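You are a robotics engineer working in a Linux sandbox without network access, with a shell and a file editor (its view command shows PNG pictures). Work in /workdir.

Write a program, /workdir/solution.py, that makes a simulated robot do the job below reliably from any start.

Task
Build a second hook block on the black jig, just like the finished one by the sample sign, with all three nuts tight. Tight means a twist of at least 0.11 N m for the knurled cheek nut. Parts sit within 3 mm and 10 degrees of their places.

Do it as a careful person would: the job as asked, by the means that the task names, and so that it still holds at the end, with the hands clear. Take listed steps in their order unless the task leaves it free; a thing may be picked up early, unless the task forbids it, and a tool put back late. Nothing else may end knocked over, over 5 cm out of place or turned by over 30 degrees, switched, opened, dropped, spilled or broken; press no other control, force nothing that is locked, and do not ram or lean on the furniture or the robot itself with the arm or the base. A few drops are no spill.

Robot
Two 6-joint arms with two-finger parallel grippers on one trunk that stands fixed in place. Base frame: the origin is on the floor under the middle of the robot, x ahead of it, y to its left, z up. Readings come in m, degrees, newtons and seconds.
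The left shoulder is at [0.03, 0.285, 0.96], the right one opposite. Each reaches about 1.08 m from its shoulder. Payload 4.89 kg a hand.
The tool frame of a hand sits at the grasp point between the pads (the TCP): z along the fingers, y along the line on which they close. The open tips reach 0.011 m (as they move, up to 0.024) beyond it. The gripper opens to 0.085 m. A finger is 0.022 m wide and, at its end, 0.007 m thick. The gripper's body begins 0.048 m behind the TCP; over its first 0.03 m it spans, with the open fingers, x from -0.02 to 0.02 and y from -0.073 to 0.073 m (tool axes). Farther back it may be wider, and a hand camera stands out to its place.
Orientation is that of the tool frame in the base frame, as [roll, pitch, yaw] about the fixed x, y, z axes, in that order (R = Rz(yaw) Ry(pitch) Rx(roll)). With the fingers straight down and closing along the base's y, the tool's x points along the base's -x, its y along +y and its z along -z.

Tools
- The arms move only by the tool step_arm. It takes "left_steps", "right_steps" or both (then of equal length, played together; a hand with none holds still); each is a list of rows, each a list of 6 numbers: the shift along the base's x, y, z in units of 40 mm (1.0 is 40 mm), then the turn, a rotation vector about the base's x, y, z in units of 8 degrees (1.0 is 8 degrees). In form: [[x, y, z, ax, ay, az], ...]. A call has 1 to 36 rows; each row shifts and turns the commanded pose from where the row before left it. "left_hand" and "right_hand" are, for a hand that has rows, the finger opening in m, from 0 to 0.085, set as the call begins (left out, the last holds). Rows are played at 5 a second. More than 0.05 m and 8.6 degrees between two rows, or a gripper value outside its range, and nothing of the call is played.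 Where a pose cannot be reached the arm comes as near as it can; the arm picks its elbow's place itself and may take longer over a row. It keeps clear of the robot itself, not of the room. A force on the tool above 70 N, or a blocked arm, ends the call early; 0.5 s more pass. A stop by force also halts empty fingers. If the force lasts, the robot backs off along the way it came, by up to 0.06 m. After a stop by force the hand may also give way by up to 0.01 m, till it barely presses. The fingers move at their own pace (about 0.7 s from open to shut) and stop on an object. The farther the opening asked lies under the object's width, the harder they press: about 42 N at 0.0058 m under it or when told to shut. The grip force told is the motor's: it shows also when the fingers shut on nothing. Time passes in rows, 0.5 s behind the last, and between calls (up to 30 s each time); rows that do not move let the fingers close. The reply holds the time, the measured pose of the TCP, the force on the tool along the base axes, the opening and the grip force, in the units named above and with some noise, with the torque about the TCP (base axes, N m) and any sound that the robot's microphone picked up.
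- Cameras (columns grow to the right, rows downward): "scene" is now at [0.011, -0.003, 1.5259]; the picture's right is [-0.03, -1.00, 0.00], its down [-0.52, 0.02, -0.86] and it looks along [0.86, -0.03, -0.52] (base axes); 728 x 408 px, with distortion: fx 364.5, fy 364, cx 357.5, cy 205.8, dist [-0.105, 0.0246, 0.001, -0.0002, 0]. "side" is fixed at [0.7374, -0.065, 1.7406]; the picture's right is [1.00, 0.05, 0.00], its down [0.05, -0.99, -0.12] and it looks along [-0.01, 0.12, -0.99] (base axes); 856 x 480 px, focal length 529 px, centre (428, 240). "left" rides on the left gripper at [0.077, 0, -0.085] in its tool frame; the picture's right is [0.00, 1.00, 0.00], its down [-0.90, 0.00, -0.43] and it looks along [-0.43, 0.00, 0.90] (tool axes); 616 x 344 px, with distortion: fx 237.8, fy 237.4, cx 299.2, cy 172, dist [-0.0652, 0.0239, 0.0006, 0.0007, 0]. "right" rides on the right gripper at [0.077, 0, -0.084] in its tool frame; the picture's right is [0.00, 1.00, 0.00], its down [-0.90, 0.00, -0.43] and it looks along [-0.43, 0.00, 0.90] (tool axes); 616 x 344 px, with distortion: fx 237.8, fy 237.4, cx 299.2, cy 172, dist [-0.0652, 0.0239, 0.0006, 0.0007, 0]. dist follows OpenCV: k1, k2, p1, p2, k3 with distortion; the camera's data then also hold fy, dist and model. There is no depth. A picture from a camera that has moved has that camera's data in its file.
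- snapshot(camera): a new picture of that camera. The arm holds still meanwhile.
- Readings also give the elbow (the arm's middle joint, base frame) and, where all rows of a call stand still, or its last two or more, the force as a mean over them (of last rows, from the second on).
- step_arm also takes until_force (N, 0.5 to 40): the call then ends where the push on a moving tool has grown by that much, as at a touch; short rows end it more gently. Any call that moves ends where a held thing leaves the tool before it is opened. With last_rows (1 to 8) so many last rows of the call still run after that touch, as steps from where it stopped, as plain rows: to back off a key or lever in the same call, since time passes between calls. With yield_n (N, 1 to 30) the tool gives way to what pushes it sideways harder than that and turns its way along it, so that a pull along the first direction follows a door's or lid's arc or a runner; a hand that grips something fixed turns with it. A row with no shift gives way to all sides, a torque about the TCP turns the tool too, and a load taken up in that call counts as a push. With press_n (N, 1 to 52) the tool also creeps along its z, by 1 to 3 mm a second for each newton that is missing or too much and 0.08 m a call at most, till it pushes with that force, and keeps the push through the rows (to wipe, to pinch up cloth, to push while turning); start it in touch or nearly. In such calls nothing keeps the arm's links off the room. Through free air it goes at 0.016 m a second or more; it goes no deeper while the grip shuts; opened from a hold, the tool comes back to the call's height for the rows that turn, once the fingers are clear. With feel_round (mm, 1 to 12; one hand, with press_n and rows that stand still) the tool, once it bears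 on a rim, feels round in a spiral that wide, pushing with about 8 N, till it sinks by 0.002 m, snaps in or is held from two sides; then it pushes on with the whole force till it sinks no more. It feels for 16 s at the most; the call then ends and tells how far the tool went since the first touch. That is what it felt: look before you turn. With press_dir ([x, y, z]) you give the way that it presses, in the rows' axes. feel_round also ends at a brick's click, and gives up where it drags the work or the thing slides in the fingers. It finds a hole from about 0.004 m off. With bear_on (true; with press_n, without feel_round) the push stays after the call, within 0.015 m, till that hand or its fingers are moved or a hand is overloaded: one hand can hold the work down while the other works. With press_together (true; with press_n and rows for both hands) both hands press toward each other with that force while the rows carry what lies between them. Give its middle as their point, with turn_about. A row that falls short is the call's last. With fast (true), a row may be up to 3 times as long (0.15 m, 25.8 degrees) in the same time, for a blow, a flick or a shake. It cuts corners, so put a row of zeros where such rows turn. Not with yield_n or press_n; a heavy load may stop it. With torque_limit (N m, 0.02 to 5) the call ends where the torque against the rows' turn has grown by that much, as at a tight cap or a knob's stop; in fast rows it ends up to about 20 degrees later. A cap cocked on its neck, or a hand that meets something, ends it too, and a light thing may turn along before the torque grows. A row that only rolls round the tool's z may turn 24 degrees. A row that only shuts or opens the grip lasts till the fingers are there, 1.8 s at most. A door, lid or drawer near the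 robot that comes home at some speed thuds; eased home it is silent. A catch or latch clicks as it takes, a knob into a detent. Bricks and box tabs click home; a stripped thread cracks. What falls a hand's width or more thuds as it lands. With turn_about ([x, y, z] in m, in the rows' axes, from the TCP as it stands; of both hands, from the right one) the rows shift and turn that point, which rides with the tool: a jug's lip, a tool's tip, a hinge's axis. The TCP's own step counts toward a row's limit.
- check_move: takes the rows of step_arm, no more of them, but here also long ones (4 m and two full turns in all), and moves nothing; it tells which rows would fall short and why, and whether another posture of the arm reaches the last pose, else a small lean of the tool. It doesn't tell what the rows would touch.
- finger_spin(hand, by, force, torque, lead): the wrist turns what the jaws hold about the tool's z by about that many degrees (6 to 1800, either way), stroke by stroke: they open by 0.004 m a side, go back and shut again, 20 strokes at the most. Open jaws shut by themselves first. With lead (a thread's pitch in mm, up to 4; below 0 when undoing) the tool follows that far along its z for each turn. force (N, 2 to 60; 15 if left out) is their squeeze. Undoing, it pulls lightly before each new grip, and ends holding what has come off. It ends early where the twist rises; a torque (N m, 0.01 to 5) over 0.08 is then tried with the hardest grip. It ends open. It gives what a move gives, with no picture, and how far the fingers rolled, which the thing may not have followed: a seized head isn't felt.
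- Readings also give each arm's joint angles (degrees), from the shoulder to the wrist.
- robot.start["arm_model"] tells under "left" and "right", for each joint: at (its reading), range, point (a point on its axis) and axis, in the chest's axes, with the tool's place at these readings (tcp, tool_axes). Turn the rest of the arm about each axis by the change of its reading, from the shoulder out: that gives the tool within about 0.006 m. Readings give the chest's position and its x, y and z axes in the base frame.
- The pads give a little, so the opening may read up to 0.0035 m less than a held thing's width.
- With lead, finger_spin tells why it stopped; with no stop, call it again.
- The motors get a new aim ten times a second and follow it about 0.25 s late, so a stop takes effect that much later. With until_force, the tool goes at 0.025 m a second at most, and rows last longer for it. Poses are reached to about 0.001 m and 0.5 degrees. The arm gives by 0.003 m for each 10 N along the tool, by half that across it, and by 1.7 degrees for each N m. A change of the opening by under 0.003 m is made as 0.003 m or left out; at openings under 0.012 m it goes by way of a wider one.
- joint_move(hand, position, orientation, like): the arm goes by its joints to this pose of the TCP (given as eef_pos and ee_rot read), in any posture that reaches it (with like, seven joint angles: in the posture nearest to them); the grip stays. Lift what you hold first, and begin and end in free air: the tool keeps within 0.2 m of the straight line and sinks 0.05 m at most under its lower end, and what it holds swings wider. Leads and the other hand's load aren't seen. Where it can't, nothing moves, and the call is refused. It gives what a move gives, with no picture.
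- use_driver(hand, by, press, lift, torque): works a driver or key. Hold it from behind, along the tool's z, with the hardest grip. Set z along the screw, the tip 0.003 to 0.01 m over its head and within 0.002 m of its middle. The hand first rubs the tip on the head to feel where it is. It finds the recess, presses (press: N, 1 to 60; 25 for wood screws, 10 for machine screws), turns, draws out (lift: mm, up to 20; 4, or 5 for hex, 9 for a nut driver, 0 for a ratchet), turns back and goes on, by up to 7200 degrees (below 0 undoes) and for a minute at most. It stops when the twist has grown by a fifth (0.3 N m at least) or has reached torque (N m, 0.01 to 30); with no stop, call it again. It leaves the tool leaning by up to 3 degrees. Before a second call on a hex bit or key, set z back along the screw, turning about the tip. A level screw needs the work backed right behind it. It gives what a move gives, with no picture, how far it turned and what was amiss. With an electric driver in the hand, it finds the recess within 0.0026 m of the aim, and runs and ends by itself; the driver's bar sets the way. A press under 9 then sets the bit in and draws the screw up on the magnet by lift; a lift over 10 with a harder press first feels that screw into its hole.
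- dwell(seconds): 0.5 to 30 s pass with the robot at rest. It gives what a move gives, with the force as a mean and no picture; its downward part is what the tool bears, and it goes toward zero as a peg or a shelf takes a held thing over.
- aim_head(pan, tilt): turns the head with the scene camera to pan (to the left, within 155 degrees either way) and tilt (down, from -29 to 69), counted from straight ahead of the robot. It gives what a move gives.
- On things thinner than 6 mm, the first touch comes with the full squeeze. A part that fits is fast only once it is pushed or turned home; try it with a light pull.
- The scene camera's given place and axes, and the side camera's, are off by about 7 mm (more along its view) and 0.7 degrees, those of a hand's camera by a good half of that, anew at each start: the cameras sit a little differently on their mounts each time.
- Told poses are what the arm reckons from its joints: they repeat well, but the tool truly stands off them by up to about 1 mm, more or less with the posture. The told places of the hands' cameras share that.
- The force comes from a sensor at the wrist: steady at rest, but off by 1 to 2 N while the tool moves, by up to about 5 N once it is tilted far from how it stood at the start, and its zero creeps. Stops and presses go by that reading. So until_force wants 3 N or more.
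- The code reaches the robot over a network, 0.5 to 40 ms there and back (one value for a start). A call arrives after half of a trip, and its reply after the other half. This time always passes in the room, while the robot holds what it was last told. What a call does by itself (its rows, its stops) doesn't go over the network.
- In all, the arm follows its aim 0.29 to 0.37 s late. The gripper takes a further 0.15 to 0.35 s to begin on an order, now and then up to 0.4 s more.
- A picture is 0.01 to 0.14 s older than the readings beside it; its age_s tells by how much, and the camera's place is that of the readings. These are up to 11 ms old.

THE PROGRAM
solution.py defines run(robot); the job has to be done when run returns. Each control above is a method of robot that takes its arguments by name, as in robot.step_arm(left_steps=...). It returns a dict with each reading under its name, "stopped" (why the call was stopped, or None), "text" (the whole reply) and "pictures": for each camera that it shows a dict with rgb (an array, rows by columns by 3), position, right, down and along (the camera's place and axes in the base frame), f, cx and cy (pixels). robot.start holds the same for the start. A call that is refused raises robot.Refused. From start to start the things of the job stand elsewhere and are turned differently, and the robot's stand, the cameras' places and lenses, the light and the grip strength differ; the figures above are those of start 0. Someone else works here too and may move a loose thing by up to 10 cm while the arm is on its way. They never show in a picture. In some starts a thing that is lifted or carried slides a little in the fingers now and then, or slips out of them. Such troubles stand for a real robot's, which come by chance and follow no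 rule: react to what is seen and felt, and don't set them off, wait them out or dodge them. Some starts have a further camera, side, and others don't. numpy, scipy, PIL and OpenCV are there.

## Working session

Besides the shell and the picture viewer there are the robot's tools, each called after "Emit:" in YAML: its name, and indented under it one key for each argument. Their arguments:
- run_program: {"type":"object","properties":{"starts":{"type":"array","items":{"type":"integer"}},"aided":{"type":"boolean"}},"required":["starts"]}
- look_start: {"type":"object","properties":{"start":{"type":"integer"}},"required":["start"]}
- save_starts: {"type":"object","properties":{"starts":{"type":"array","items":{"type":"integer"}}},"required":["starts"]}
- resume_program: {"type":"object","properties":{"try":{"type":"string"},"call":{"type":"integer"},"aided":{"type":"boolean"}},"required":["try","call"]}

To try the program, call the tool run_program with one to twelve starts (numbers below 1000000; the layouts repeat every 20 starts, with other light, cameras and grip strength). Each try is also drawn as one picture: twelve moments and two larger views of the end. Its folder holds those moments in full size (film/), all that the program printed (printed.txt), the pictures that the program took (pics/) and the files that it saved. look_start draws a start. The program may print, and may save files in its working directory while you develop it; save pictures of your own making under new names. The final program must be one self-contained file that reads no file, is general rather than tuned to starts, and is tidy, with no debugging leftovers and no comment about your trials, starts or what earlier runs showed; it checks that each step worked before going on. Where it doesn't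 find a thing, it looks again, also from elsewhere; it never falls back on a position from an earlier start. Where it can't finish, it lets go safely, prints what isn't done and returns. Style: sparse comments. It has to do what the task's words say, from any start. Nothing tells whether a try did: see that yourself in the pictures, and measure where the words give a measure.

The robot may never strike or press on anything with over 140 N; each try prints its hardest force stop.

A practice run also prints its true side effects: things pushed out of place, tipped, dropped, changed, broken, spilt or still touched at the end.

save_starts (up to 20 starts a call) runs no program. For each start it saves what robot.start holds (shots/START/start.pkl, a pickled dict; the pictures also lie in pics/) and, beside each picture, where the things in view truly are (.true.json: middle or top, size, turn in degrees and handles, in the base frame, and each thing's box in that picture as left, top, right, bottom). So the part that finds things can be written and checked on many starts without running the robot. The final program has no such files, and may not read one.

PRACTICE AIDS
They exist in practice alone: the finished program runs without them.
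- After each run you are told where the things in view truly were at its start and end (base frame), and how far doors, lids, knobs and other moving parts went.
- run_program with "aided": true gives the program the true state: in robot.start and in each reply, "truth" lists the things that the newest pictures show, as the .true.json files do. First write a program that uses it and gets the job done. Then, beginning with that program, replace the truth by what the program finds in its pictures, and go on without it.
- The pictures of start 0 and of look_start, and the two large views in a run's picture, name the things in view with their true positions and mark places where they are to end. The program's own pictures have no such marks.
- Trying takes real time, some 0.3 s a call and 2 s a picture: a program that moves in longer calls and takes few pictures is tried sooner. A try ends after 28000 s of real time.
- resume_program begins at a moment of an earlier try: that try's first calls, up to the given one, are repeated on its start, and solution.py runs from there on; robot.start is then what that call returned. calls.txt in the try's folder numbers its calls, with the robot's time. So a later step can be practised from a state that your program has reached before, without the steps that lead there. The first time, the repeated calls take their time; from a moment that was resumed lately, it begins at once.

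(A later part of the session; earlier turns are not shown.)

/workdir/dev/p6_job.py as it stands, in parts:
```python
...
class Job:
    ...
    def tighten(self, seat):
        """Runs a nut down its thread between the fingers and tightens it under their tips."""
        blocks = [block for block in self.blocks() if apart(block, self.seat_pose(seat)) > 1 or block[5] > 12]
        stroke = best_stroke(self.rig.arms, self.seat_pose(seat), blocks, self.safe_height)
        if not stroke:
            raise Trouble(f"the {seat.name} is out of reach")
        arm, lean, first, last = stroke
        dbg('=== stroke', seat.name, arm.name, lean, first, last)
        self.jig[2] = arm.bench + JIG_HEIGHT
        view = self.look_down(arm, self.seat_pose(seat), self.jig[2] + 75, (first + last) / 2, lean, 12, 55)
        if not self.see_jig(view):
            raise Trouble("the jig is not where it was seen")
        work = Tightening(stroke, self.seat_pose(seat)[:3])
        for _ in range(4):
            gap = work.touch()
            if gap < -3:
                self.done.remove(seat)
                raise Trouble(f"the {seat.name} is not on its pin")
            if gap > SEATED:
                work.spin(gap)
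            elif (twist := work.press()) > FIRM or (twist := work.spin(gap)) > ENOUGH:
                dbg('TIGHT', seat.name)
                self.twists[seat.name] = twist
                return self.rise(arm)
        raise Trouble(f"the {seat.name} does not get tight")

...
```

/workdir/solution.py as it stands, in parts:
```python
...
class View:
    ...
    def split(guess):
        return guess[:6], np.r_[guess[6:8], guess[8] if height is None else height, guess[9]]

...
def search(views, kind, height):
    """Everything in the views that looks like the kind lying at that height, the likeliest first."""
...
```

```bash
cd /workdir; cp dev/old/final_a.py solution.py; for d in runs/037*; do echo $d; grep -h "STATE\|=== stroke" $d/dbg.txt | sed 's/STATE //; s/=== stroke/==/; s/ \[(.front.*//; s/ \[(.red.*//' | grep -v "touch" | cut -c1-95; done
```

```text
runs/037_start207
[187] == middle nut left 0 325.49 5.49
[273] spin 0.21 [(111, 808, -165)]
[292] press 0.21 [(111, 808, -165)]
[313] == wide end nut left 0 328.57 8.57
[409] spin 0.31 [(111, 808, -166), (143, 808, -82)]
[432] press 0.22 [(111, 808, -165), (143, 808, -82)]
[453] == hook end nut left 0 321.76 1.76
[602] spin 0.17 [(73, 807, 117), (111, 808, -166), (143, 808, -82)]
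[623] press 0.24 [(73, 807, 116), (111, 808, -166), (143, 808, -82)]
[623] == middle nut left 0 325.51 5.51
[657] press 0.21 [(73, 807, 116), (111, 808, -166), (143, 808, -82)]
[657] == wide end nut left 0 328.54 8.54
[688] press 0.22 [(73, 807, 116), (111, 808, -166), (143, 808, -82)]
runs/037_start211
[197] == middle nut left 0 316.61 -3.39
[295] spin 0.2 [(4, 807, -56)]
[321] press 0.23 [(5, 807, -55)]
[340] == wide end nut left 0 319.95 -0.05
[442] spin 0.17 [(4, 807, -55), (37, 808, 142)]
[466] press 0.23 [(5, 807, -55), (38, 808, 142)]
[489] == hook end nut left 0 312.72 -7.28
[655] spin 0.13 [(-33, 807, 94), (5, 807, -56), (37, 808, 141)]
[678] press 0.24 [(-33, 807, 86), (5, 807, -56), (37, 808, 141)]
[678] == middle nut left 0 316.7 -3.3
[714] press 0.24 [(-33, 807, 86), (5, 807, -56), (37, 808, 141)]
[714] == wide end nut left 0 319.95 -0.05
[747] press 0.23 [(-33, 807, 86), (5, 807, -56), (37, 808, 141)]
runs/037_start213
[190] == middle nut left 0 325.62 5.62
[296] spin 0.16 [(85, 808, -37)]
[317] press 0.13 [(87, 808, -37)]
[328] spin 0.17 [(85, 808, -37)]
[346] == wide end nut left 0 328.74 8.74
[450] spin 0.17 [(85, 808, -37), (131, 808, 12)]
[473] press 0.09 [(87, 808, -37), (133, 808, 12)]
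[486] spin 0.16 [(85, 808, -37), (131, 808, 13)]
[514] == hook end nut left 0 322.12 2.12
[650] spin 0.15 [(31, 807, -27), (85, 808, -37), (131, 808, 12)]
[665] press 0.11 [(32, 807, -41), (86, 808, -37), (132, 808, 13)]
[716] spin 0.09 [(31, 807, -176), (85, 808, -37), (131, 808, 12)]
[731] press 0.06 [(31, 807, 179), (85, 808, -37), (131, 808, 12)]
[770] spin 0.11 [(31, 807, 168), (85, 808, -37), (131, 808, 12)]
[785] press 0.1 [(33, 807, 168), (87, 808, -37), (133, 808, 12)]
[823] spin 0.1 [(31, 807, 158), (85, 808, -38), (131, 808, 12)]
[826] == hook end nut left 0 322.1 2.1
[864] press 0.13 [(32, 807, 158), (87, 808, -37), (132, 808, 13)]
[905] spin 0.11 [(31, 807, 150), (85, 808, -38), (131, 808, 12)]
[924] press 0.11 [(33, 807, 150), (87, 808, -37), (133, 808, 12)]
[968] spin 0.11 [(31, 807, 142), (85, 808, -38), (131, 808, 12)]
[988] press 0.13 [(33, 807, 143), (87, 808, -37), (133, 808, 13)]
[1027] spin 0.12 [(31, 807, 134), (85, 808, -38), (131, 808, 12)]
[1047] press 0.13 [(33, 807, 135), (87, 808, -37), (133, 808, 13)]
[1093] spin 0.12 [(31, 807, 129), (85, 808, -38), (131, 808, 12)]
[1096] == hook end nut left 0 322.1 2.1
[1130] press 0.11 [(33, 807, 129), (87, 808, -37), (133, 808, 12)]
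[1170] spin 0.1 [(31, 807, 122), (85, 808, -37), (131, 808, 12)]
[1190] press 0.12 [(33, 807, 123), (87, 808, -37), (133, 808, 13)]
[1229] spin 0.11 [(31, 807, 117), (85, 808, -38), (131, 808, 12)]
[1245] press 0.07 [(33, 807, 117), (87, 808, -37), (133, 808, 13)]
[1287] spin 0.11 [(31, 807, 112), (85, 808, -37), (131, 808, 12)]
[1300] press 0.02 [(32, 807, 113), (86, 808, -37), (132, 808, 13)]
[1344] spin 0.12 [(31, 807, 107), (85, 808, -38), (131, 808, 12)]
[1347] == hook end nut left 0 322.13 2.13
[1377] press 0.04 [(31, 807, 108), (85, 808, -37), (131, 808, 12)]
[1415] spin 0.12 [(31, 807, 103), (85, 808, -38), (131, 808, 12)]
[1435] press 0.12 [(33, 807, 104), (87, 808, -37), (133, 808, 13)]
[1482] spin 0.11 [(31, 807, 97), (85, 808, -38), (131, 808, 12)]
[1494] press 0.05 [(32, 807, 98), (86, 808, -37), (132, 808, 12)]
[1535] spin 0.11 [(31, 807, 94), (85, 808, -38), (131, 808, 12)]
[1560] press 0.1 [(33, 807, 95), (87, 808, -37), (133, 808, 13)]
[1603] spin 0.11 [(31, 807, 91), (85, 808, -38), (131, 808, 12)]
[1606] == hook end nut left 0 322.1 2.1
[1636] press 0.06 [(32, 807, 92), (86, 808, -37), (132, 808, 13)]
[1675] spin 0.12 [(31, 807, 88), (85, 808, -38), (131, 808, 12)]
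[1686] press 0.01 [(31, 807, 88), (85, 808, -37), (131, 808, 12)]
[1729] spin 0.11 [(31, 807, 85), (85, 808, -38), (131, 808, 12)]
[1740] press 0.08 [(31, 807, 85), (85, 808, -37), (131, 808, 12)]
[1784] spin 0.14 [(31, 807, 81), (85, 808, -38), (131, 808, 12)]
[1784] == middle nut left 0 325.66 5.66
[1824] press 0.14 [(33, 807, 81), (87, 808, -37), (133, 808, 12)]
[1867] spin 0.15 [(31, 807, 81), (85, 808, -38), (131, 808, 12)]
[1867] == wide end nut left 0 328.8 8.8
[1896] press 0.01 [(31, 807, 81), (85, 808, -38), (131, 808, 12)]
[1909] spin 0.19 [(31, 807, 83), (85, 808, -37), (131, 808, 12)]
runs/037_start236
[221] == middle nut left 0 314.09 -5.91
[335] spin 0.13 [(-67, 808, -33)]
[367] press 0.24 [(-66, 808, -37)]
[386] == wide end nut left 0 316.95 -3.05
[513] spin 0.12 [(-67, 808, -37), (-35, 808, -146)]
[534] press 0.22 [(-65, 808, -36), (-33, 808, -145)]
[555] == hook end nut right 0 355.2 35.2
[730] spin 0.09 [(-104, 807, 19), (-66, 808, -37), (-34, 808, -146)]
[753] press 0.22 [(-103, 807, 8), (-66, 808, -37), (-34, 808, -146)]
[753] == middle nut left 0 314.15 -5.85
[800] press 0.03 [(-104, 807, 8), (-66, 808, -36), (-34, 808, -146)]
[846] spin 0.12 [(-104, 807, 8), (-66, 808, -37), (-34, 808, -146)]
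[870] press 0.26 [(-103, 807, 8), (-66, 808, -37), (-34, 808, -146)]
[870] == wide end nut left 0 316.96 -3.04
[908] press -0.02 [(-103, 807, 8), (-66, 808, -37), (-34, 808, -146)]
[954] spin 0.12 [(-104, 807, 8), (-66, 808, -37), (-34, 808, -146)]
[978] press 0.07 [(-103, 807, 8), (-66, 808, -37), (-34, 808, -146)]
[1024] spin 0.14 [(-104, 807, 8), (-66, 808, -37), (-34, 808, -146)]
runs/037_start247
[216] == middle nut left 0 325.37 5.37
[306] spin 0.25 [(110, 808, -166)]
[336] press 0.24 [(111, 808, -166)]
[355] == wide end nut left 0 328.51 8.51
[439] spin 0.22 [(111, 808, -166), (143, 808, -81)]
[468] press 0.23 [(111, 808, -166), (143, 808, -81)]
[493] == hook end nut left 0 321.65 1.65
[630] spin 0.17 [(73, 807, 117), (111, 808, -166), (143, 808, -81)]
[659] press 0.23 [(73, 807, 113), (111, 808, -166), (143, 808, -81)]
[659] == middle nut left 0 325.45 5.45
[704] press 0.22 [(73, 807, 113), (111, 808, -166), (143, 808, -81)]
[704] == wide end nut left 0 328.54 8.54
[748] press 0.21 [(73, 807, 113), (111, 808, -166), (143, 808, -81)]
```

```bash
cd /workdir; cmp solution.py dev/old/final_a.py && echo "final in place"; python3 - <<'E'
import re,glob,ast
for d in sorted(glob.glob('runs/037*')):
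    print(d[-3:]); cur=None; done=set()
    L=open(d+'/dbg.txt').read().split('\n'); i=0; out=''
    for l in L:
        if m:=re.search(r'=== plan (\w+).* nut .* (\S+)$',l): out=f'  {m[1]} turn {m[2]}'; sp=[]; n=0; tops=0
        elif out and (m:=re.search(r'\] sunk (\S+)',l)): out+=f' sunk {m[1]}'
        elif out and (m:=re.search(r'nut top (\S+)',l)):
            out+=f' g{m[1]}'; tops+=1
            if tops==2: print(out); out=''
        elif out and (m:=re.search(r'\] spin (\S+) (\S+)',l)): sp.append((int(m[1]),float(m[2])))
        elif out and 'STATE spin' in l:
            tot=0; first=None; bins={}
            for a,t in sp:
                tot+=a
                if t>0.7 and first is None: first=tot
                if tot>1700: bins.setdefault(tot//60*60,[]).append(t)
            out+=f' first {first} total {tot} '+' '.join(f'{sum(v)/len(v)*10:.0f}' for k,v in bins.items())
E
grep -h "STATE" runs/037_start213/dbg.txt | sed -n '12p;16p;60p' | cut -c1-200; grep "nut top" runs/037_start213/dbg.txt | awk '{printf "%s ",$4}'
```

```text
final in place
207
  middle turn 0.0 sunk 5.5 g5.72 first 2148 total 2163 0 2 1 2 8 21 g0.8
  wide turn 0.0 sunk 5.6 g5.44 first 2144 total 2164 1 1 -0 2 2 1 7 31 g0.66
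  hook turn 0.0 sunk 4.7 g4.7 first 2144 total 2224 1 2 1 2 2 0 3 7 10 17 g-0.12
211
  middle turn 0.0 sunk 5.7 g5.63 first 2264 total 2264 4 1 2 1 2 1 5 g0.35
  wide turn 0.0 sunk 5.3 g5.57 first 2145 total 2180 1 -1 0 1 1 7 13 g0.75
  hook turn 0.0 sunk 4.4 g4.57 first 2160 total 2270 3 3 2 2 2 2 4 6 9 10 g-0.43
213
  middle turn 0.0 sunk 5.4 g5.44 first 2145 total 2205 2 3 3 1 1 2 6 11 g0.56
  wide turn 0.0 sunk 5.5 g5.44 first 2180 total 2205 1 0 2 1 1 1 2 11 g0.74
  hook turn 0.0 sunk 10.5 sunk 10.6 sunk 4.8 g4.66 first 1919 total 2039 3 2 1 0 9 9 g0.26
236
  middle turn 0.0 sunk 8.4 sunk 5.4 g5.79 first 2160 total 2285 3 2 2 3 8 8 10 g0.93
  wide turn 0.0 sunk 5.8 g5.65 first 2160 total 2341 -0 -0 1 2 2 8 8 8 11 g1.09
  hook turn 0.0 sunk 4.8 g4.98 first 2208 total 2637 -0 1 -0 -0 1 0 2 3 6 6 6 6 6 6 7 7 g0.06
247
  middle turn 0.0 sunk 5.9 g5.6 first 2146 total 2161 1 2 0 1 1 7 24 g0.97
  wide turn 0.0 sunk 5.51 g5.82 first 2150 total 2160 -1 -2 -2 3 22 g0.92
  hook turn 0.0 sunk 8.4 sunk 4.4 g4.85 first 2184 total 2229 -0 -1 2 0 -2 -2 -0 3 9 16 g-0.03
[650] STATE spin 0.15 [(31, 807, -27), (85, 808, -37), (131, 808, 12)] [('red h', 788, 2), ('front', 801, 0)] 
[722] STATE touch 0.04 [(31, 807, -176), (85, 808, -37), (131, 808, 12)] [('red h', 788, 1), ('front', 801, 0)] 
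[1675] STATE spin 0.12 [(31, 807, 88), (85, 808, -38), (131, 808, 12)] [('red h', 788, 0), ('front', 801, 1)] 
5.44 0.56 5.44 0.74 4.66 0.26 0.04 0.16 0.02 -0.12 0.08 -0.04 -0.16 0.06 0.26 0.04 -0.14 -0.04 -0.14 -0.04 0.06 -0.04 0.08 0.56 0.82 
```

```bash
cd /workdir && cmp solution.py dev/old/final_a.py && echo same && wc -l solution.py dev/*.py && ls runs | tail -20
```

```text
same
  1590 solution.py
    38 dev/base.py
     8 dev/calls.py
     1 dev/cfg.py
    32 dev/ex1.py
    41 dev/ex2.py
    65 dev/ex3.py
    17 dev/ex4.py
    22 dev/ex5.py
    23 dev/exdrop.py
    30 dev/exflat.py
    16 dev/exjig.py
    12 dev/exlog.py
    42 dev/exprof.py
    33 dev/extight.py
    36 dev/extip.py
    25 dev/final.py
    23 dev/geo.py
    26 dev/lg.py
    20 dev/mkresume.py
    15 dev/mont.py
    45 dev/off.py
    57 dev/p1_head.py
   132 dev/p2_shapes.py
   309 dev/p3_vision.py
   199 dev/p4_arm.py
   130 dev/p5_plan.py
   798 dev/p6_job.py
    17 dev/presses.py
    14 dev/puts.py
    27 dev/rec.py
    20 dev/replay.py
    10 dev/resume.py
    17 dev/tight.py
  3890 total
033_start212
033_start213
033_start214
033_start215
033_start216
033_start217
033_start218
033_start219
033_start236
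033_start241
033_start247
033_start253
034_start213
035_start236
036_start213
037_start207
037_start211
037_start213
037_start236
037_start247
```

```bash
cd /workdir && grep -n "^def \|^class \|^    def " solution.py
```

```text
17:class Trouble(Exception):
21:class Slipped(Trouble):
25:def heading(angle):
29:def bearing(vector):
33:def wrap(angle):
37:def turned(angle):
41:def apart(a, b):
45:def point_on(pose, along, across=0.0, up=0.0):
49:def attitude(pose):
54:def placed(points, pose):
72:def arc(x, y, z, radius, start=0.0, end=360.0, wall=0.0, gap=1.5):
80:def line(start, end, wall=0.0, gap=2.5):
87:def shape(lines, drums=()):
91:def joined(*shapes):
95:def shifted(model, along, up):
99:def extent(model):
103:def cheek_lines(z):
109:def sheave(radius):
114:def wheel(bore, *drums):
180:def fallen_cheek(tilt, handle):
196:def finger_reach(width):
201:def sample(image, pixels, how=cv2.INTER_LINEAR):
206:class View:
209:    def __init__(self, picture, mount=np.zeros(6)):
221:    def remount(self, mount):
226:    def project(self, points):
236:    def mask_gripper(self, tcp, axes, width):
244:    def mask(self, points):
249:    def sees(self, points):
252:    def shows(self, kind, pose):
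262:    def ahead(self, height):
267:def visible_edges(view, model, pose, screens=()):
295:def find_edges(view, model, pose, reach, screens=()):
316:def misfit(view, pose, edges):
321:def weighted_misfit(views, pose, edges):
325:def fit(views, model, pose, free=(0, 1), reaches=(3, 2, 1.25), screens=()):
341:def fit_mount(views, poses, height=None):
345:    def split(guess):
348:    def errors(guess):
365:def level_grid(centre, cells, pitch):
370:def peaks(scores, count, radius):
380:def match_scores(view, model, centre, span, yaws, pitch):
402:def matches(view, model, centre, span, yaws=(0.0,), pitch=1.0, count=1):
409:def changes(before, now, centre):
424:def around(yaw, turn, step=1.0):
428:def best_of(fits):
432:def nearest_views(views, model, pose):
437:def fit_tilted(view, model, pose):
441:def search(views, kind, height):
461:def facing(view, pose):
468:def tipped_scores(view, model, pose, span):
479:def fit_tipped(views, lie, place, span=16):
494:def freedom(kind):
506:def tool_axes(yaw, lean=0.0):
512:def finger_drop(width, lean):
517:def overhang(lean):
522:def corner_offset(lean):
527:def row(shift, before, after):
532:class Arm:
533:    def __init__(self, rig, name):
541:    def reading(self, what):
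545:    def tcp(self):
549:    def axes(self):
553:    def width(self):
557:    def yaw(self):
561:    def lean(self):
565:    def lowest(self):
568:    def swing(self, point):
573:    def unwound(self, yaw, point):
577:    def posture(self, tcp, yaw, lean=0.0):
587:    def reaches(self, tcp, yaw, lean=0.0, spare=0.0):
591:    def drawn_in(self, tcp, yaw, lean=0.0):
598:    def play(self, rows, opening=None, **options):
613:    def move(self, tcp, yaw=None, lean=None, stride=40.0, **options):
629:    def home_in(self, tcp, yaw, lean):
638:    def sink(self, depth, force=4.0, stride=2.0):
643:    def lift_off(self, height):
652:    def orbit(self, angle, radius, **options):
660:    def jaws(self, opening):
663:    def holds(self, kind):
666:    def twist(self, centre, count=1):
676:    def look(self):
682:class Rig:
683:    def __init__(self, robot):
688:    def call(self, control, **arguments):
706:def placed_blocks(blocks, pose):
711:def gaps(points, blocks):
719:def room_at(pose, blocks):
723:def hand_points(tcp, yaw, lean, opening):
735:def gripping(kind, pose, yaw, lean):
741:def cradling(kind, pose, yaw, lean):
746:def hand_cost(arm, kind, tcp, yaw, lean, blocks, lift):
755:def pose_cost(arm, kind, pose, yaw, lean, blocks, safe_height):
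761:def hand_yaws(kind, pose):
768:def best_transfer(arms, thing, goals, any_turn, blocks, safe_height):
786:def cradling_cost(arm, kind, stations, yaw, blocks, lift):
792:def cheapest(ways):
798:def best_righting(arms, kind, pose, blocks, lift):
806:def best_retrieval(arms, grips, pose, goal, blocks, lift):
813:def best_stroke(arms, pose, blocks, safe_height):
838:class Thing:
841:    def __init__(self, kind, pose, raised, tilt, blocked):
846:    def is_low(self):
850:    def penalty(self, yaw):
857:class Hold:
860:    def __init__(self, arm, kind, pose, lean):
866:    def pose(self):
869:    def hand_at(self, pose, up=0.0):
875:class Tightening:
878:    def __init__(self, stroke, centre):
885:    def on_top(self, yaw):
889:    def twist(self):
894:    def touch(self):
903:    def press(self):
917:    def spin(self, gap):
944:class Job:
945:    def __init__(self, robot):
955:    def bench(self):
959:    def safe_height(self):
962:    def seat_pose(self, seat):
965:    def things(self, kind):
968:    def wanted(self, kind):
971:    def blocks(self, without=None):
983:    def free_spots(self, margin, blocks):
994:    def handy_spots(self, margin, blocks):
999:    def outline(self):
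1008:    def screens(self, over=0.0):
1017:    def rise(self, arm):
1021:    def park(self, arm):
1025:    def travel(self, arm, tcp, yaw, lean, opening=None):
1032:    def nearest_arm(self, point):
1035:    def look_down(self, arm, point, height, yaw, lean=0, opening=None, back=70.0):
1042:    def look_from(self, point, turn, opening=85):
1049:    def find_jig(self):
1068:    def calibrate(self, arm):
1087:    def prepare(self):
1093:    def feel_bench(self, arm):
1116:    def see_jig(self, view):
1128:    def check_jig(self):
1136:    def tour(self, shift, turn, height):
1149:    def survey(self):
1170:    def floors(self):
1175:    def list_parts(self, views, kind, floors):
1191:    def is_lookalike(self, kind, pose, support):
1199:    def list_cheek(self, views):
1218:    def doubt(self, pose):
1222:    def note(self, kind, pose, tilt=(0.0, 0.0)):
1227:    def is_seated(self, seat, view=None):
1243:    def pick(self, thing, grasp):
1295:    def set_down(self, pose):
1304:    def let_go(self):
1309:    def stage(self, thing):
1331:    def find_tipped(self, kind):
1347:    def move_wheel(self, kind, grasp, pose, goal, lean, lift):
1367:    def right(self, kind, pose, lie):
1386:    def check_hold(self, view):
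1398:    def put(self, seat, yaw):
1434:    def install(self, seat):
1466:    def hook_error(self):
1478:    def straighten_hook(self, slack):
1501:    def tighten(self, seat):
1525:    def complete(self, seat):
1532:    def recover(self):
1545:    def insist(self, step, *arguments, attempts=ATTEMPTS):
1556:    def build(self):
1567:    def withdraw(self):
1578:def run(robot):
```

```bash
cd /workdir && sed -n 1,70p solution.py && sed -n 530,704p solution.py
```

```text
"""Builds a hook block on the jig: sheaves, spacers, hook, front cheek and three nuts.

Lengths are in mm and angles in degrees. A thing's pose is [x, y, z of its underside, yaw].
"""
from collections import namedtuple
from contextlib import suppress
from itertools import product

import cv2
import numpy as np
from scipy.optimize import least_squares
from scipy.spatial.transform import Rotation

UP = np.array([0.0, 0.0, 1.0])


class Trouble(Exception):
    """A step that did not work."""


class Slipped(Trouble):
    """The fingers lost what they held or bore on."""


def heading(angle):
    return np.array([np.cos(np.radians(angle)), np.sin(np.radians(angle)), 0.0])


def bearing(vector):
    return np.degrees(np.arctan2(vector[1], vector[0]))


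def wrap(angle):
    return (angle + 180.0) % 360.0 - 180.0


def turned(angle):
    return np.column_stack([heading(angle), heading(angle + 90), UP])


def apart(a, b):
    return np.hypot(a[0] - b[0], a[1] - b[1])


def point_on(pose, along, across=0.0, up=0.0):
    return pose[:3] + turned(pose[3]) @ (along, across, up)


def attitude(pose):
    """The pose's axes; pitch and roll may follow its yaw."""
    return Rotation.from_euler("ZYX", pose[3:], degrees=True).as_matrix() if len(pose) > 4 else turned(pose[3])


def placed(points, pose):
    return points[:, :3] @ attitude(pose).T + pose[:3]


# ---------------------------------------------------------------- shapes

# A row of lines is an edge point, its direction (the solid lies to its left) and the depth
# of the wall under it. A row of drums is an upright cylinder: x, y, radius, foot, top.
Shape = namedtuple("Shape", "lines drums")

HOOK_PIN, MIDDLE_PIN, WIDE_PIN = 52.0, -2.0, -48.0
PINS = (HOOK_PIN, MIDDLE_PIN, WIDE_PIN)
JIG_HEIGHT = 16.0  # from the bench to the back cheek's face, where the jig's pose is taken
PIN_TIP, STACK, PLATE, REST_HEIGHT = 36.0, 24.0, 2.0, 9.0
BOWL = 36.0  # from the hook's eye to the middle of its bowl
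NUT_HEIGHT, PITCH = 10.0, 0.8



class Arm:
    def __init__(self, rig, name):
        self.rig, self.name = rig, name
        self.side = 1 if name == "left" else -1
        self.foot = ARM_FOOT * (1, self.side, 1)
        self.mount = np.zeros(6)
        self.bench = None  # the bench's height as this arm sees or feels it
        self.sightings = None  # views of the bare jig, and its pose in each

    def reading(self, what):
        return np.array(self.rig.state[f"{self.name}_{what}"], float)

    @property
    def tcp(self):
        return 1000 * self.reading("eef_pos")

    @property
    def axes(self):
        return Rotation.from_euler("xyz", self.reading("ee_rot"), degrees=True).as_matrix()

    @property
    def width(self):
        return 1000 * float(self.reading("width"))

    @property
    def yaw(self):
        return self.unwound(bearing(self.axes[:, 1]) + 90, self.tcp)

    @property
    def lean(self):
        return np.degrees(np.arcsin(-self.axes[2, 0]))

    @property
    def lowest(self):
        return self.tcp[2] - finger_drop(self.width, self.lean)

    def swing(self, point):
        """The bearing of the arm's plane with its wrist at point."""
        offset = point[:3] - self.foot
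        return bearing(offset) + self.side * np.degrees(np.arcsin(WRIST_ASIDE / np.hypot(*offset[:2])))

    def unwound(self, yaw, point):
        middle = self.swing(point) + 180
        return middle + wrap(yaw - middle)

    def posture(self, tcp, yaw, lean=0.0):
        """How far the arm is stretched and its last joint rolled at a pose."""
        axes = tool_axes(yaw, lean)
        wrist = tcp - HAND_LENGTH * axes[:, 2]
        left = heading(self.swing(wrist) + 90)
        link = np.cross(axes[:, 2], left)
        link /= np.linalg.norm(link)
        stretch = np.linalg.norm(wrist - self.foot + self.side * WRIST_ASIDE * left - WRIST_LINK * link)
        return stretch, abs(bearing(-link @ axes))

    def reaches(self, tcp, yaw, lean=0.0, spare=0.0):
        stretch, roll = self.posture(tcp, yaw, lean)
        return stretch < MAX_STRETCH - spare and roll < MAX_ROLL

    def drawn_in(self, tcp, yaw, lean=0.0):
        """The pose's place, moved toward the arm's foot till it is in reach."""
        inward = -heading(bearing(tcp - self.foot))
        while self.posture(tcp, yaw, lean)[0] > MAX_STRETCH - 8:
            tcp = tcp + 2 * inward
        return tcp

    def play(self, rows, opening=None, **options):
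        """Plays rows; tells whether a touch that the options ask for ended them."""
        if opening is not None:
            options[f"{self.name}_hand"] = float(np.clip(opening, 0, 85)) / 1000
        for first in range(0, len(rows), 36):
            steps = [[float(value) for value in step] for step in rows[first:first + 36]]
            stopped = self.rig.call("step_arm", **{f"{self.name}_steps": steps}, **options)["stopped"]
            if stopped and "left the tool" in stopped:
                raise Slipped("a part slipped from the fingers")
            if stopped and "until_force" not in options:
                raise Trouble(stopped)
            if stopped:
                return True
        return False

    def move(self, tcp, yaw=None, lean=None, stride=40.0, **options):
        """Goes to a pose and rests there; the way is straight unless a turn would leave the arm's reach."""
        first = np.r_[self.tcp, self.yaw, self.lean]
        last = np.r_[tcp, self.unwound(self.yaw if yaw is None else yaw, tcp), self.lean if lean is None else lean]
        way, turn = np.linalg.norm((last - first)[:3]), np.linalg.norm((last - first)[3:])
        detour = 0.075 * turn * max(abs(first[4]), abs(last[4]))
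        poses = np.linspace(first, last, int(max((way + detour) / stride, turn / 7.5)) + 2)
        for pose in poses[1:-1] if turn > 15 else ():
            pose[:3] = self.drawn_in(pose[:3], *pose[3:])
        axes = [self.axes] + [tool_axes(*pose[3:]) for pose in poses[1:]]
        rows = list(map(row, np.diff(poses[:, :3], axis=0), axes, axes[1:]))
        if self.play(rows + [STILL] * 2, **options):
            raise Trouble("something is in the hand's way")
        if np.linalg.norm(tcp - self.tcp) > 6:
            raise Trouble("the arm fell short")

    def home_in(self, tcp, yaw, lean):
        """Ends a move with the whole steps of 1 mm and half a degree that the arm can make."""
        for _ in range(3):
            error = row(tcp - self.tcp, self.axes, tool_axes(yaw, lean)) * FINE
            steps = np.round(error) * (abs(error) > (0.6, 0.6, 1.0, 0.7, 0.7, 0.7))
            if not steps.any():
                return
            self.play([steps / FINE, STILL, STILL])

    def sink(self, depth, force=4.0, stride=2.0):
        """Goes down by depth; tells whether it met something on the way."""
        count = int(depth / stride) + 1
        return self.play([[0, 0, -depth / count / 40, 0, 0, 0]] * count, until_force=force)

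    def lift_off(self, height):
        """Ends a press and goes up till the TCP is at least that high."""
        for _ in range(6):
            with suppress(Slipped):
                self.play([np.r_[UP * 8 / 40, 0, 0, 0]] * 2 + [STILL] * 2)
                if self.tcp[2] > height:
                    return
        raise Trouble("the hand does not come free")

    def orbit(self, angle, radius, **options):
        """Screws the hand round an upright axis that is radius behind the TCP."""
        count = int(abs(angle) / (23 if abs(self.lean) < 2 else 8)) + 1
        yaws = self.yaw + angle * np.arange(count + 1) / count
        rows = [np.r_[(radius * (heading(end) - heading(start)) + PITCH * (end - start) / 360 * UP) / 40,
                      0, 0, (end - start) / 8] for start, end in zip(yaws, yaws[1:])]
        self.play(rows + [STILL] * 2, **options)

    def jaws(self, opening):
        self.play([STILL] * 2, opening)

    def holds(self, kind):
        return abs(self.width - kind.width) < 2.5 and self.reading("grip_force") > 5

    def twist(self, centre, count=1):
        """The torque about the upright through centre with the arm at rest, as a mean of so many readings."""
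        readings = []
        for index in range(count):
            if index:
                self.play([STILL])
            lever = (self.tcp - centre) / 1000
            readings.append((self.reading("wrist_torque") + np.cross(lever, self.reading("wrist_force")))[2])
        return np.mean(readings)

    def look(self):
        view = View(self.rig.call("snapshot", camera=self.name)["pictures"][self.name], self.mount)
        view.mask_gripper(self.tcp, self.axes, self.width)
        return view


class Rig:
    def __init__(self, robot):
        self.robot, self.state = robot, dict(robot.start)
        self.left, self.right = Arm(self, "left"), Arm(self, "right")
        self.arms = self.left, self.right

    def call(self, control, **arguments):
        try:
            reply = getattr(self.robot, control)(**arguments)
        except self.robot.Refused as refusal:
            raise Trouble(str(refusal)) from refusal
        self.state.update(reply)
        return reply


# ---------------------------------------------------------------- planning

Grasp = namedtuple("Grasp", "arm yaw lean")
Plan = namedtuple("Plan", "cost grasp goal")
Stroke = namedtuple("Stroke", "arm lean first last")
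FINGER_PLAY = 7.0  # a side, while the fingers go down round a part
LEANS = (0, 8, -8, 16, -16, 24, -24, 32, -32, 40, -40)
```

```bash
cd /workdir && sed -n 810,942p solution.py && sed -n 1395,1590p solution.py
```

```text
                    for arm, grip, side, lean in product(arms, grips, (-90, 90), LEANS[:7]))


def best_stroke(arms, pose, blocks, safe_height):
    """The arm, lean and range of yaw with which a nut at pose is turned best, or None."""
    strokes = []
    for arm, lean in product(arms, range(0, 41, 5)):
        yaws = around(arm.swing(pose) + 180, 160, 4)
        costs = np.array([pose_cost(arm, NUT, pose, yaw, lean, blocks, safe_height) for yaw in yaws])
        for run in np.split(np.arange(len(yaws)), np.flatnonzero(np.isinf(costs))):
            run = run[np.isfinite(costs[run])]
            if len(run) > 12:
                strokes.append((lean + 600 / len(run) + costs[run].mean() / 4,
                                Stroke(arm, lean, yaws[run[-1]], yaws[run[0]])))
    return min(strokes, key=lambda stroke: stroke[0])[1] if strokes else None


# ---------------------------------------------------------------- the job

ATTEMPTS = 10
OVERVIEWS = ((700, 0), (560, 0), (820, -200), (820, 200), (600, -300), (600, 300))
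TOURS = ((0, 0, 115), (45, 25, 130), (-45, -25, 130))
CARRYING = 18.0  # a row's length with a part in the fingers
SEATED = 1.5  # a nut no higher than this over its seat may already bear on the cheek
# A nut's twist in N m: it bears on the cheek; the least accepted; aimed at in a grip; aimed at under a press.
SNUG, ENOUGH, FIRM, TIGHT = 0.07, 0.125, 0.16, 0.21


class Thing:
    """A loose part; raised is its height over the bench, tilt the pitch and roll of one that is not level."""

    def __init__(self, kind, pose, raised, tilt, blocked):
        self.kind, self.pose = kind, np.array(pose, float)
        self.raised, self.tilt, self.blocked = raised, np.array(tilt), blocked

    @property
    def is_low(self):
        """So low an edge is only caught by the corners of leaning fingers that stand on the bench."""
        return self.raised + self.kind.grip < -1

    def penalty(self, yaw):
        """Grips near one at which the fingers met something are avoided."""
        handle = point_on(self.pose, self.kind.handle)
        return sum(30 * np.cos(np.radians(yaw - other)) ** 2
                   for place, other in self.blocked if apart(place, handle) < 10)


class Hold:
    """A part in the fingers, and the place it was taken from."""

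    def __init__(self, arm, kind, pose, lean):
        self.arm, self.kind, self.origin, self.lean = arm, kind, pose.copy(), lean
        self.offset = (pose[:3] - arm.tcp) @ arm.axes
        self.twist = pose[3] - arm.yaw
        self.seen = self.offset

    def pose(self):
        return np.r_[self.arm.tcp + self.arm.axes @ self.offset, self.arm.yaw + self.twist]

    def hand_at(self, pose, up=0.0):
        """TCP, yaw and lean that bring the part to up over pose."""
        yaw = pose[3] - self.twist
        return pose[:3] + up * UP - tool_axes(yaw, self.lean) @ self.offset, yaw, self.lean


class Tightening:
    """A hand's work on the nut whose seat is at centre."""

    def __init__(self, stroke, centre):
        self.arm, self.lean, self.first, self.last = stroke
        self.centre, self.yaws, self.idle = centre, np.linspace(self.last, self.first, 3), []
        for yaw in self.yaws:
            self.arm.move(self.on_top(yaw) + 13 * UP, yaw, self.lean, stride=20, opening=12)
            self.idle.append(self.arm.twist(centre, 5))

    def on_top(self, yaw):
        height = NUT_HEIGHT + finger_drop(12, self.lean)
        return self.centre + height * UP + corner_offset(self.lean) * heading(yaw)

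    def twist(self):
        idle = np.interp(self.arm.yaw, self.yaws, self.idle)
        twist = self.arm.twist(self.centre) - idle
        return self.arm.twist(self.centre, 3) - idle if twist > ENOUGH - 0.01 else twist

    def touch(self):
        """Sets the finger tips on the nut; gives its height over its seat."""
        arm, tcp = self.arm, self.on_top(self.first) + 9 * UP
        arm.move(tcp + 4 * UP, self.first, self.lean, stride=20, opening=12)
        arm.move(tcp, self.first, self.lean, stride=4, until_force=5)
        arm.home_in(tcp, self.first, self.lean)
        arm.sink(14, 4, 1)
        return arm.lowest - self.centre[2] - NUT_HEIGHT

    def press(self):
        """Turns the nut by the tips that bear on it, which twists harder than a grip; gives the last twist."""
        arm, felt = self.arm, [0.0]
        with suppress(Slipped):
            for force in range(24, 41, 2):
                way = arm.axes[:, 2] - UP
                arm.orbit(-7.5, corner_offset(self.lean), press_n=force,
                          press_dir=(way / np.linalg.norm(way)).tolist())
                felt.append(self.twist())
                if felt[-1] > TIGHT or arm.yaw < self.last + 7 or apart(arm.tcp, self.on_top(arm.yaw)) > 5.5:
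                    break
        arm.lift_off(self.on_top(self.first)[2] + 5)
        return felt[-1]

    def spin(self, gap):
        """Runs the nut down between the fingers till they slip on it; gives the twist reached."""
        arm, radius, felt = self.arm, overhang(self.lean), [0.0]
        tcp = gripping(NUT, np.r_[self.centre, 0], self.first, self.lean) + 1.2 * UP
        free = 360 * max(gap - SEATED, 0) / PITCH

        def turning():
            return felt[-1] < FIRM and sum(twist > SNUG for twist in felt) < 20 and free > -1200

        arm.move(tcp + 20 * UP, self.first, self.lean, opening=NUT.width + 8)
        arm.move(tcp, self.first, self.lean, stride=4, until_force=5)
        while turning():
            arm.orbit(self.first - arm.yaw, radius)
            arm.home_in(tcp, self.first, self.lean)
            arm.jaws(NUT.width - 8)
            if not arm.holds(NUT):
                raise Trouble("the nut is not between the fingers")
            while turning() and arm.yaw > self.last + 4:
                step = min(max(free, 5 if max(felt[-3:]) > SNUG else 12), arm.yaw - self.last)
                arm.orbit(-step, radius)
                free -= step
                felt.append(self.twist())
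            arm.jaws(NUT.width + 8)
        arm.move(arm.tcp + 20 * UP)
        return max(felt[-20:])

        lines = kind.shape.lines[:, :3] * (1.1, 1.1, 1)
        view.mask(placed(np.vstack([lines, lines * (1, 1, 0)]), held.pose))

    def put(self, seat, yaw):
        """Lowers the held part onto its pin; where it stops short, it tries a little aside."""
        hold, arm, kind = self.hold, self.hold.arm, seat.kind
        self.jig[2] = arm.bench + JIG_HEIGHT
        goal = np.r_[self.seat_pose(seat)[:3], yaw]
        tcp, hand_yaw, lean = hold.hand_at(goal, self.safe_height - goal[2])
        aside = 60 * heading(hand_yaw + 90) * (kind is CHEEK)
        aside *= np.sign(aside @ (arm.foot - tcp))
        middle = np.r_[(goal[:2] + self.jig[:2]) / 2, self.jig[2] + STACK]
        view = self.look_down(arm, middle + aside, tcp[2], hand_yaw, lean, back=55)
        self.check_hold(view)
        if not self.see_jig(view):
            raise Trouble("the jig is not where it was seen")
        goal = np.r_[self.seat_pose(seat)[:3], yaw if kind.is_round else self.jig[3]]
        arm.move(*hold.hand_at(goal, self.safe_height - goal[2]), stride=CARRYING)
        # A nut stops on the thread's start; a part well down its pin slides the rest by itself.
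        near = 7.3 if kind is NUT else 2.5 if seat.height else 6
        height, self.offered = PIN_TIP + 0.5 - seat.height, seat
        arm.move(*hold.hand_at(goal, height + 2), stride=4, until_force=5)
        for along, across in ((0, 0), (1, 0), (-1, 0), (0, 1), (0, -1), (2, 0), (-2, 0), (1, 1), (1, -1)):
            aim = goal + np.r_[1.1 * arm.axes[:2, :2] @ (along, across), 0, 0]
            arm.home_in(*hold.hand_at(aim, height + 2))
            arm.sink(height + 4, 4, 1 if height < 15 else 2)
            height = hold.pose()[2] - goal[2]
            if near < height < PIN_TIP - 4 - seat.height:
                arm.sink(height + 3, 10, 1)
                height = hold.pose()[2] - goal[2]
            if height < near:
                break
            arm.move(arm.tcp + 2 * UP)
        else:
            raise Trouble(f"the {seat.name} does not go onto its pin")
        if seat.height == 0:
            arm.move(arm.tcp + 1.5 * UP)
        self.let_go()

    def install(self, seat):
        kind = seat.kind
        if self.stale or not self.things(kind):
            self.survey()
            if seat is self.offered and len(self.things(kind)) < self.wanted(kind) and self.is_seated(seat):
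                return self.done.append(seat)
        if not self.things(kind) and kind.is_round:
            self.right(kind, *self.find_tipped(kind))
            self.survey()
        if not self.things(kind):
            raise Trouble(f"the {kind.name} was not found")

        def plan_for(thing):
            return best_transfer(self.rig.arms, thing, [self.seat_pose(seat)], kind.is_round,
                                 self.blocks(thing), self.safe_height), thing

        # A part that has fallen onto something goes first, as it may be in the way.
        plan, thing = min(map(plan_for, self.things(kind)),
                          key=lambda pair: pair[0].cost - 10 * pair[1].raised if pair[0] else np.inf)
        far = apart(thing.pose, self.nearest_arm(thing.pose).foot) > 900
        if not plan or thing.tilt.any() or far and abs(plan.grasp.lean) > 24:
            plan, thing = plan_for(self.stage(thing))
        if not plan:
            raise Trouble(f"the {seat.name}'s place is out of reach")
        self.pick(thing, plan.grasp)
        self.put(seat, plan.goal[3])
        if not self.is_seated(seat, plan.grasp.arm.look()):
            raise Trouble(f"the {seat.name} is not on its pin")
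        self.done.append(seat)

    # ------------------------------------------------------------ finishing

    def hook_error(self):
        """How far the hook is swung away from the block's axis."""
        for turn in (0, 60, -60):
            view = self.look_from(point_on(self.jig, HOOK_PIN), turn)
            if self.see_jig(view):
                pose = self.seat_pose(HOOK_SEAT)
                rough = matches(view, BOWL_SHAPE, pose, 1, around(pose[3], 60, 2))[0]
                found = fit([view], BOWL_SHAPE, np.r_[pose[:3], rough.pose[3]], (3,))
                if found.support > 0.35 and view.shows(HOOK, found.pose):
                    return found.pose[3] - pose[3]
        raise Trouble("the hook can't be made out")

    def straighten_hook(self, slack):
        """Closes the fingers loosely on the hook's bowl, which swings it into line until its nut is tight."""
        error = self.hook_error()
        if abs(error) < slack:
            return
        bowl = HOOK._replace(width=30, grip=2)
        pose = np.r_[point_on(self.jig, HOOK_PIN + BOWL + 1, up=HOOK_SEAT.height), self.jig[3]]
        blocks = placed_blocks(CHEEK.blocks, self.seat_pose(CHEEK_SEAT))
        way = cheapest((pose_cost(arm, bowl, pose, yaw, lean, blocks, self.safe_height) + abs(lean), arm, yaw, lean)
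                       for arm, yaw, lean in product(self.rig.arms, hand_yaws(bowl, pose), LEANS))
        if not way:
            raise Trouble("the hook is out of reach")
        arm, yaw, lean = way
        tcp = gripping(bowl, pose, yaw, lean)
        opening = bowl.width + 10 + 2 * BOWL * abs(np.sin(np.radians(error)))
        self.travel(arm, tcp + (self.safe_height - pose[2]) * UP, yaw, lean, opening)
        arm.move(tcp, yaw, lean, stride=5, until_force=5)
        arm.home_in(tcp, yaw, lean)
        arm.jaws(bowl.width + 1)
        arm.jaws(bowl.width + 10)
        if abs(self.hook_error()) > max(slack, 5):
            raise Trouble("the hook is askew")

    def tighten(self, seat):
        """Runs a nut down its thread between the fingers and tightens it under their tips."""
        blocks = [block for block in self.blocks() if apart(block, self.seat_pose(seat)) > 1 or block[5] > 12]
        stroke = best_stroke(self.rig.arms, self.seat_pose(seat), blocks, self.safe_height)
        if not stroke:
            raise Trouble(f"the {seat.name} is out of reach")
        arm, lean, first, last = stroke
        self.jig[2] = arm.bench + JIG_HEIGHT
        view = self.look_down(arm, self.seat_pose(seat), self.jig[2] + 75, (first + last) / 2, lean, 12, 55)
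        if not self.see_jig(view):
            raise Trouble("the jig is not where it was seen")
        work = Tightening(stroke, self.seat_pose(seat)[:3])
        for _ in range(4):
            gap = work.touch()
            if gap < -3:
                self.done.remove(seat)
                raise Trouble(f"the {seat.name} is not on its pin")
            if gap > SEATED:
                work.spin(gap)
            elif (twist := work.press()) > FIRM or (twist := work.spin(gap)) > ENOUGH:
                self.twists[seat.name] = twist
                return self.rise(arm)
        raise Trouble(f"the {seat.name} does not get tight")

    def complete(self, seat):
        self.twists.pop(seat.name, None)
        if seat not in self.done:
            self.install(seat)
        if seat.kind is NUT:
            self.tighten(seat)

    def recover(self):
        """Frees the hand, putting back what it holds, and looks at the jig anew."""
        self.stale = True
        if self.hold and self.hold.arm.holds(self.hold.kind):
            self.set_down(self.hold.origin)
        self.hold = None
        if self.active:
            if self.active.reading("grip_force") > 5:
                self.active.jaws(self.active.width + 9)
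            self.rise(self.active)
        if all(arm.bench for arm in self.rig.arms):
            self.check_jig()

    def insist(self, step, *arguments, attempts=ATTEMPTS):
        for attempt in range(attempts):
            try:
                if attempt:
                    self.recover()
                return step(*arguments)
            except Trouble as trouble:
                if attempt == attempts - 1:
                    raise
                print("Trying again:", trouble)

    def build(self):
        self.insist(self.prepare)
        for arm in self.rig.arms:
            self.insist(self.feel_bench, arm)
        for seat in SEATS + NUT_SEATS[:-1]:
            if seat in NUT_SEATS[::2] and seat not in self.done:
                with suppress(Trouble):  # the hook is judged at the end
                    self.insist(self.straighten_hook, 3.5, attempts=3)
            self.insist(self.complete, seat)
        self.insist(self.straighten_hook, 7, attempts=2)

    def withdraw(self):
        try:
            if self.hold and self.hold.arm.holds(self.hold.kind):
                self.set_down(self.hold.origin)
        finally:
            if self.active:
                if self.active.reading("grip_force") > 5:
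                    self.active.jaws(self.active.width + 9)
                self.park(self.active)


def run(robot):
    job, faults = Job(robot), []
    for step in (job.build, job.withdraw):
        try:
            step()
        except Exception as fault:
            faults.append(str(fault))
    left = [f"{seat.name} not fitted" for seat in SEATS if seat not in job.done]
    left += [f"{seat.name} not tight" for seat in job.done if seat.kind is NUT and seat.name not in job.twists]
    if faults:
        print("Not finished:", "; ".join(faults + left))
    else:
        print("The hook block is built:", ", ".join(f"{nut} at {twist:.2f} N m" for nut, twist in job.twists.items()))
```

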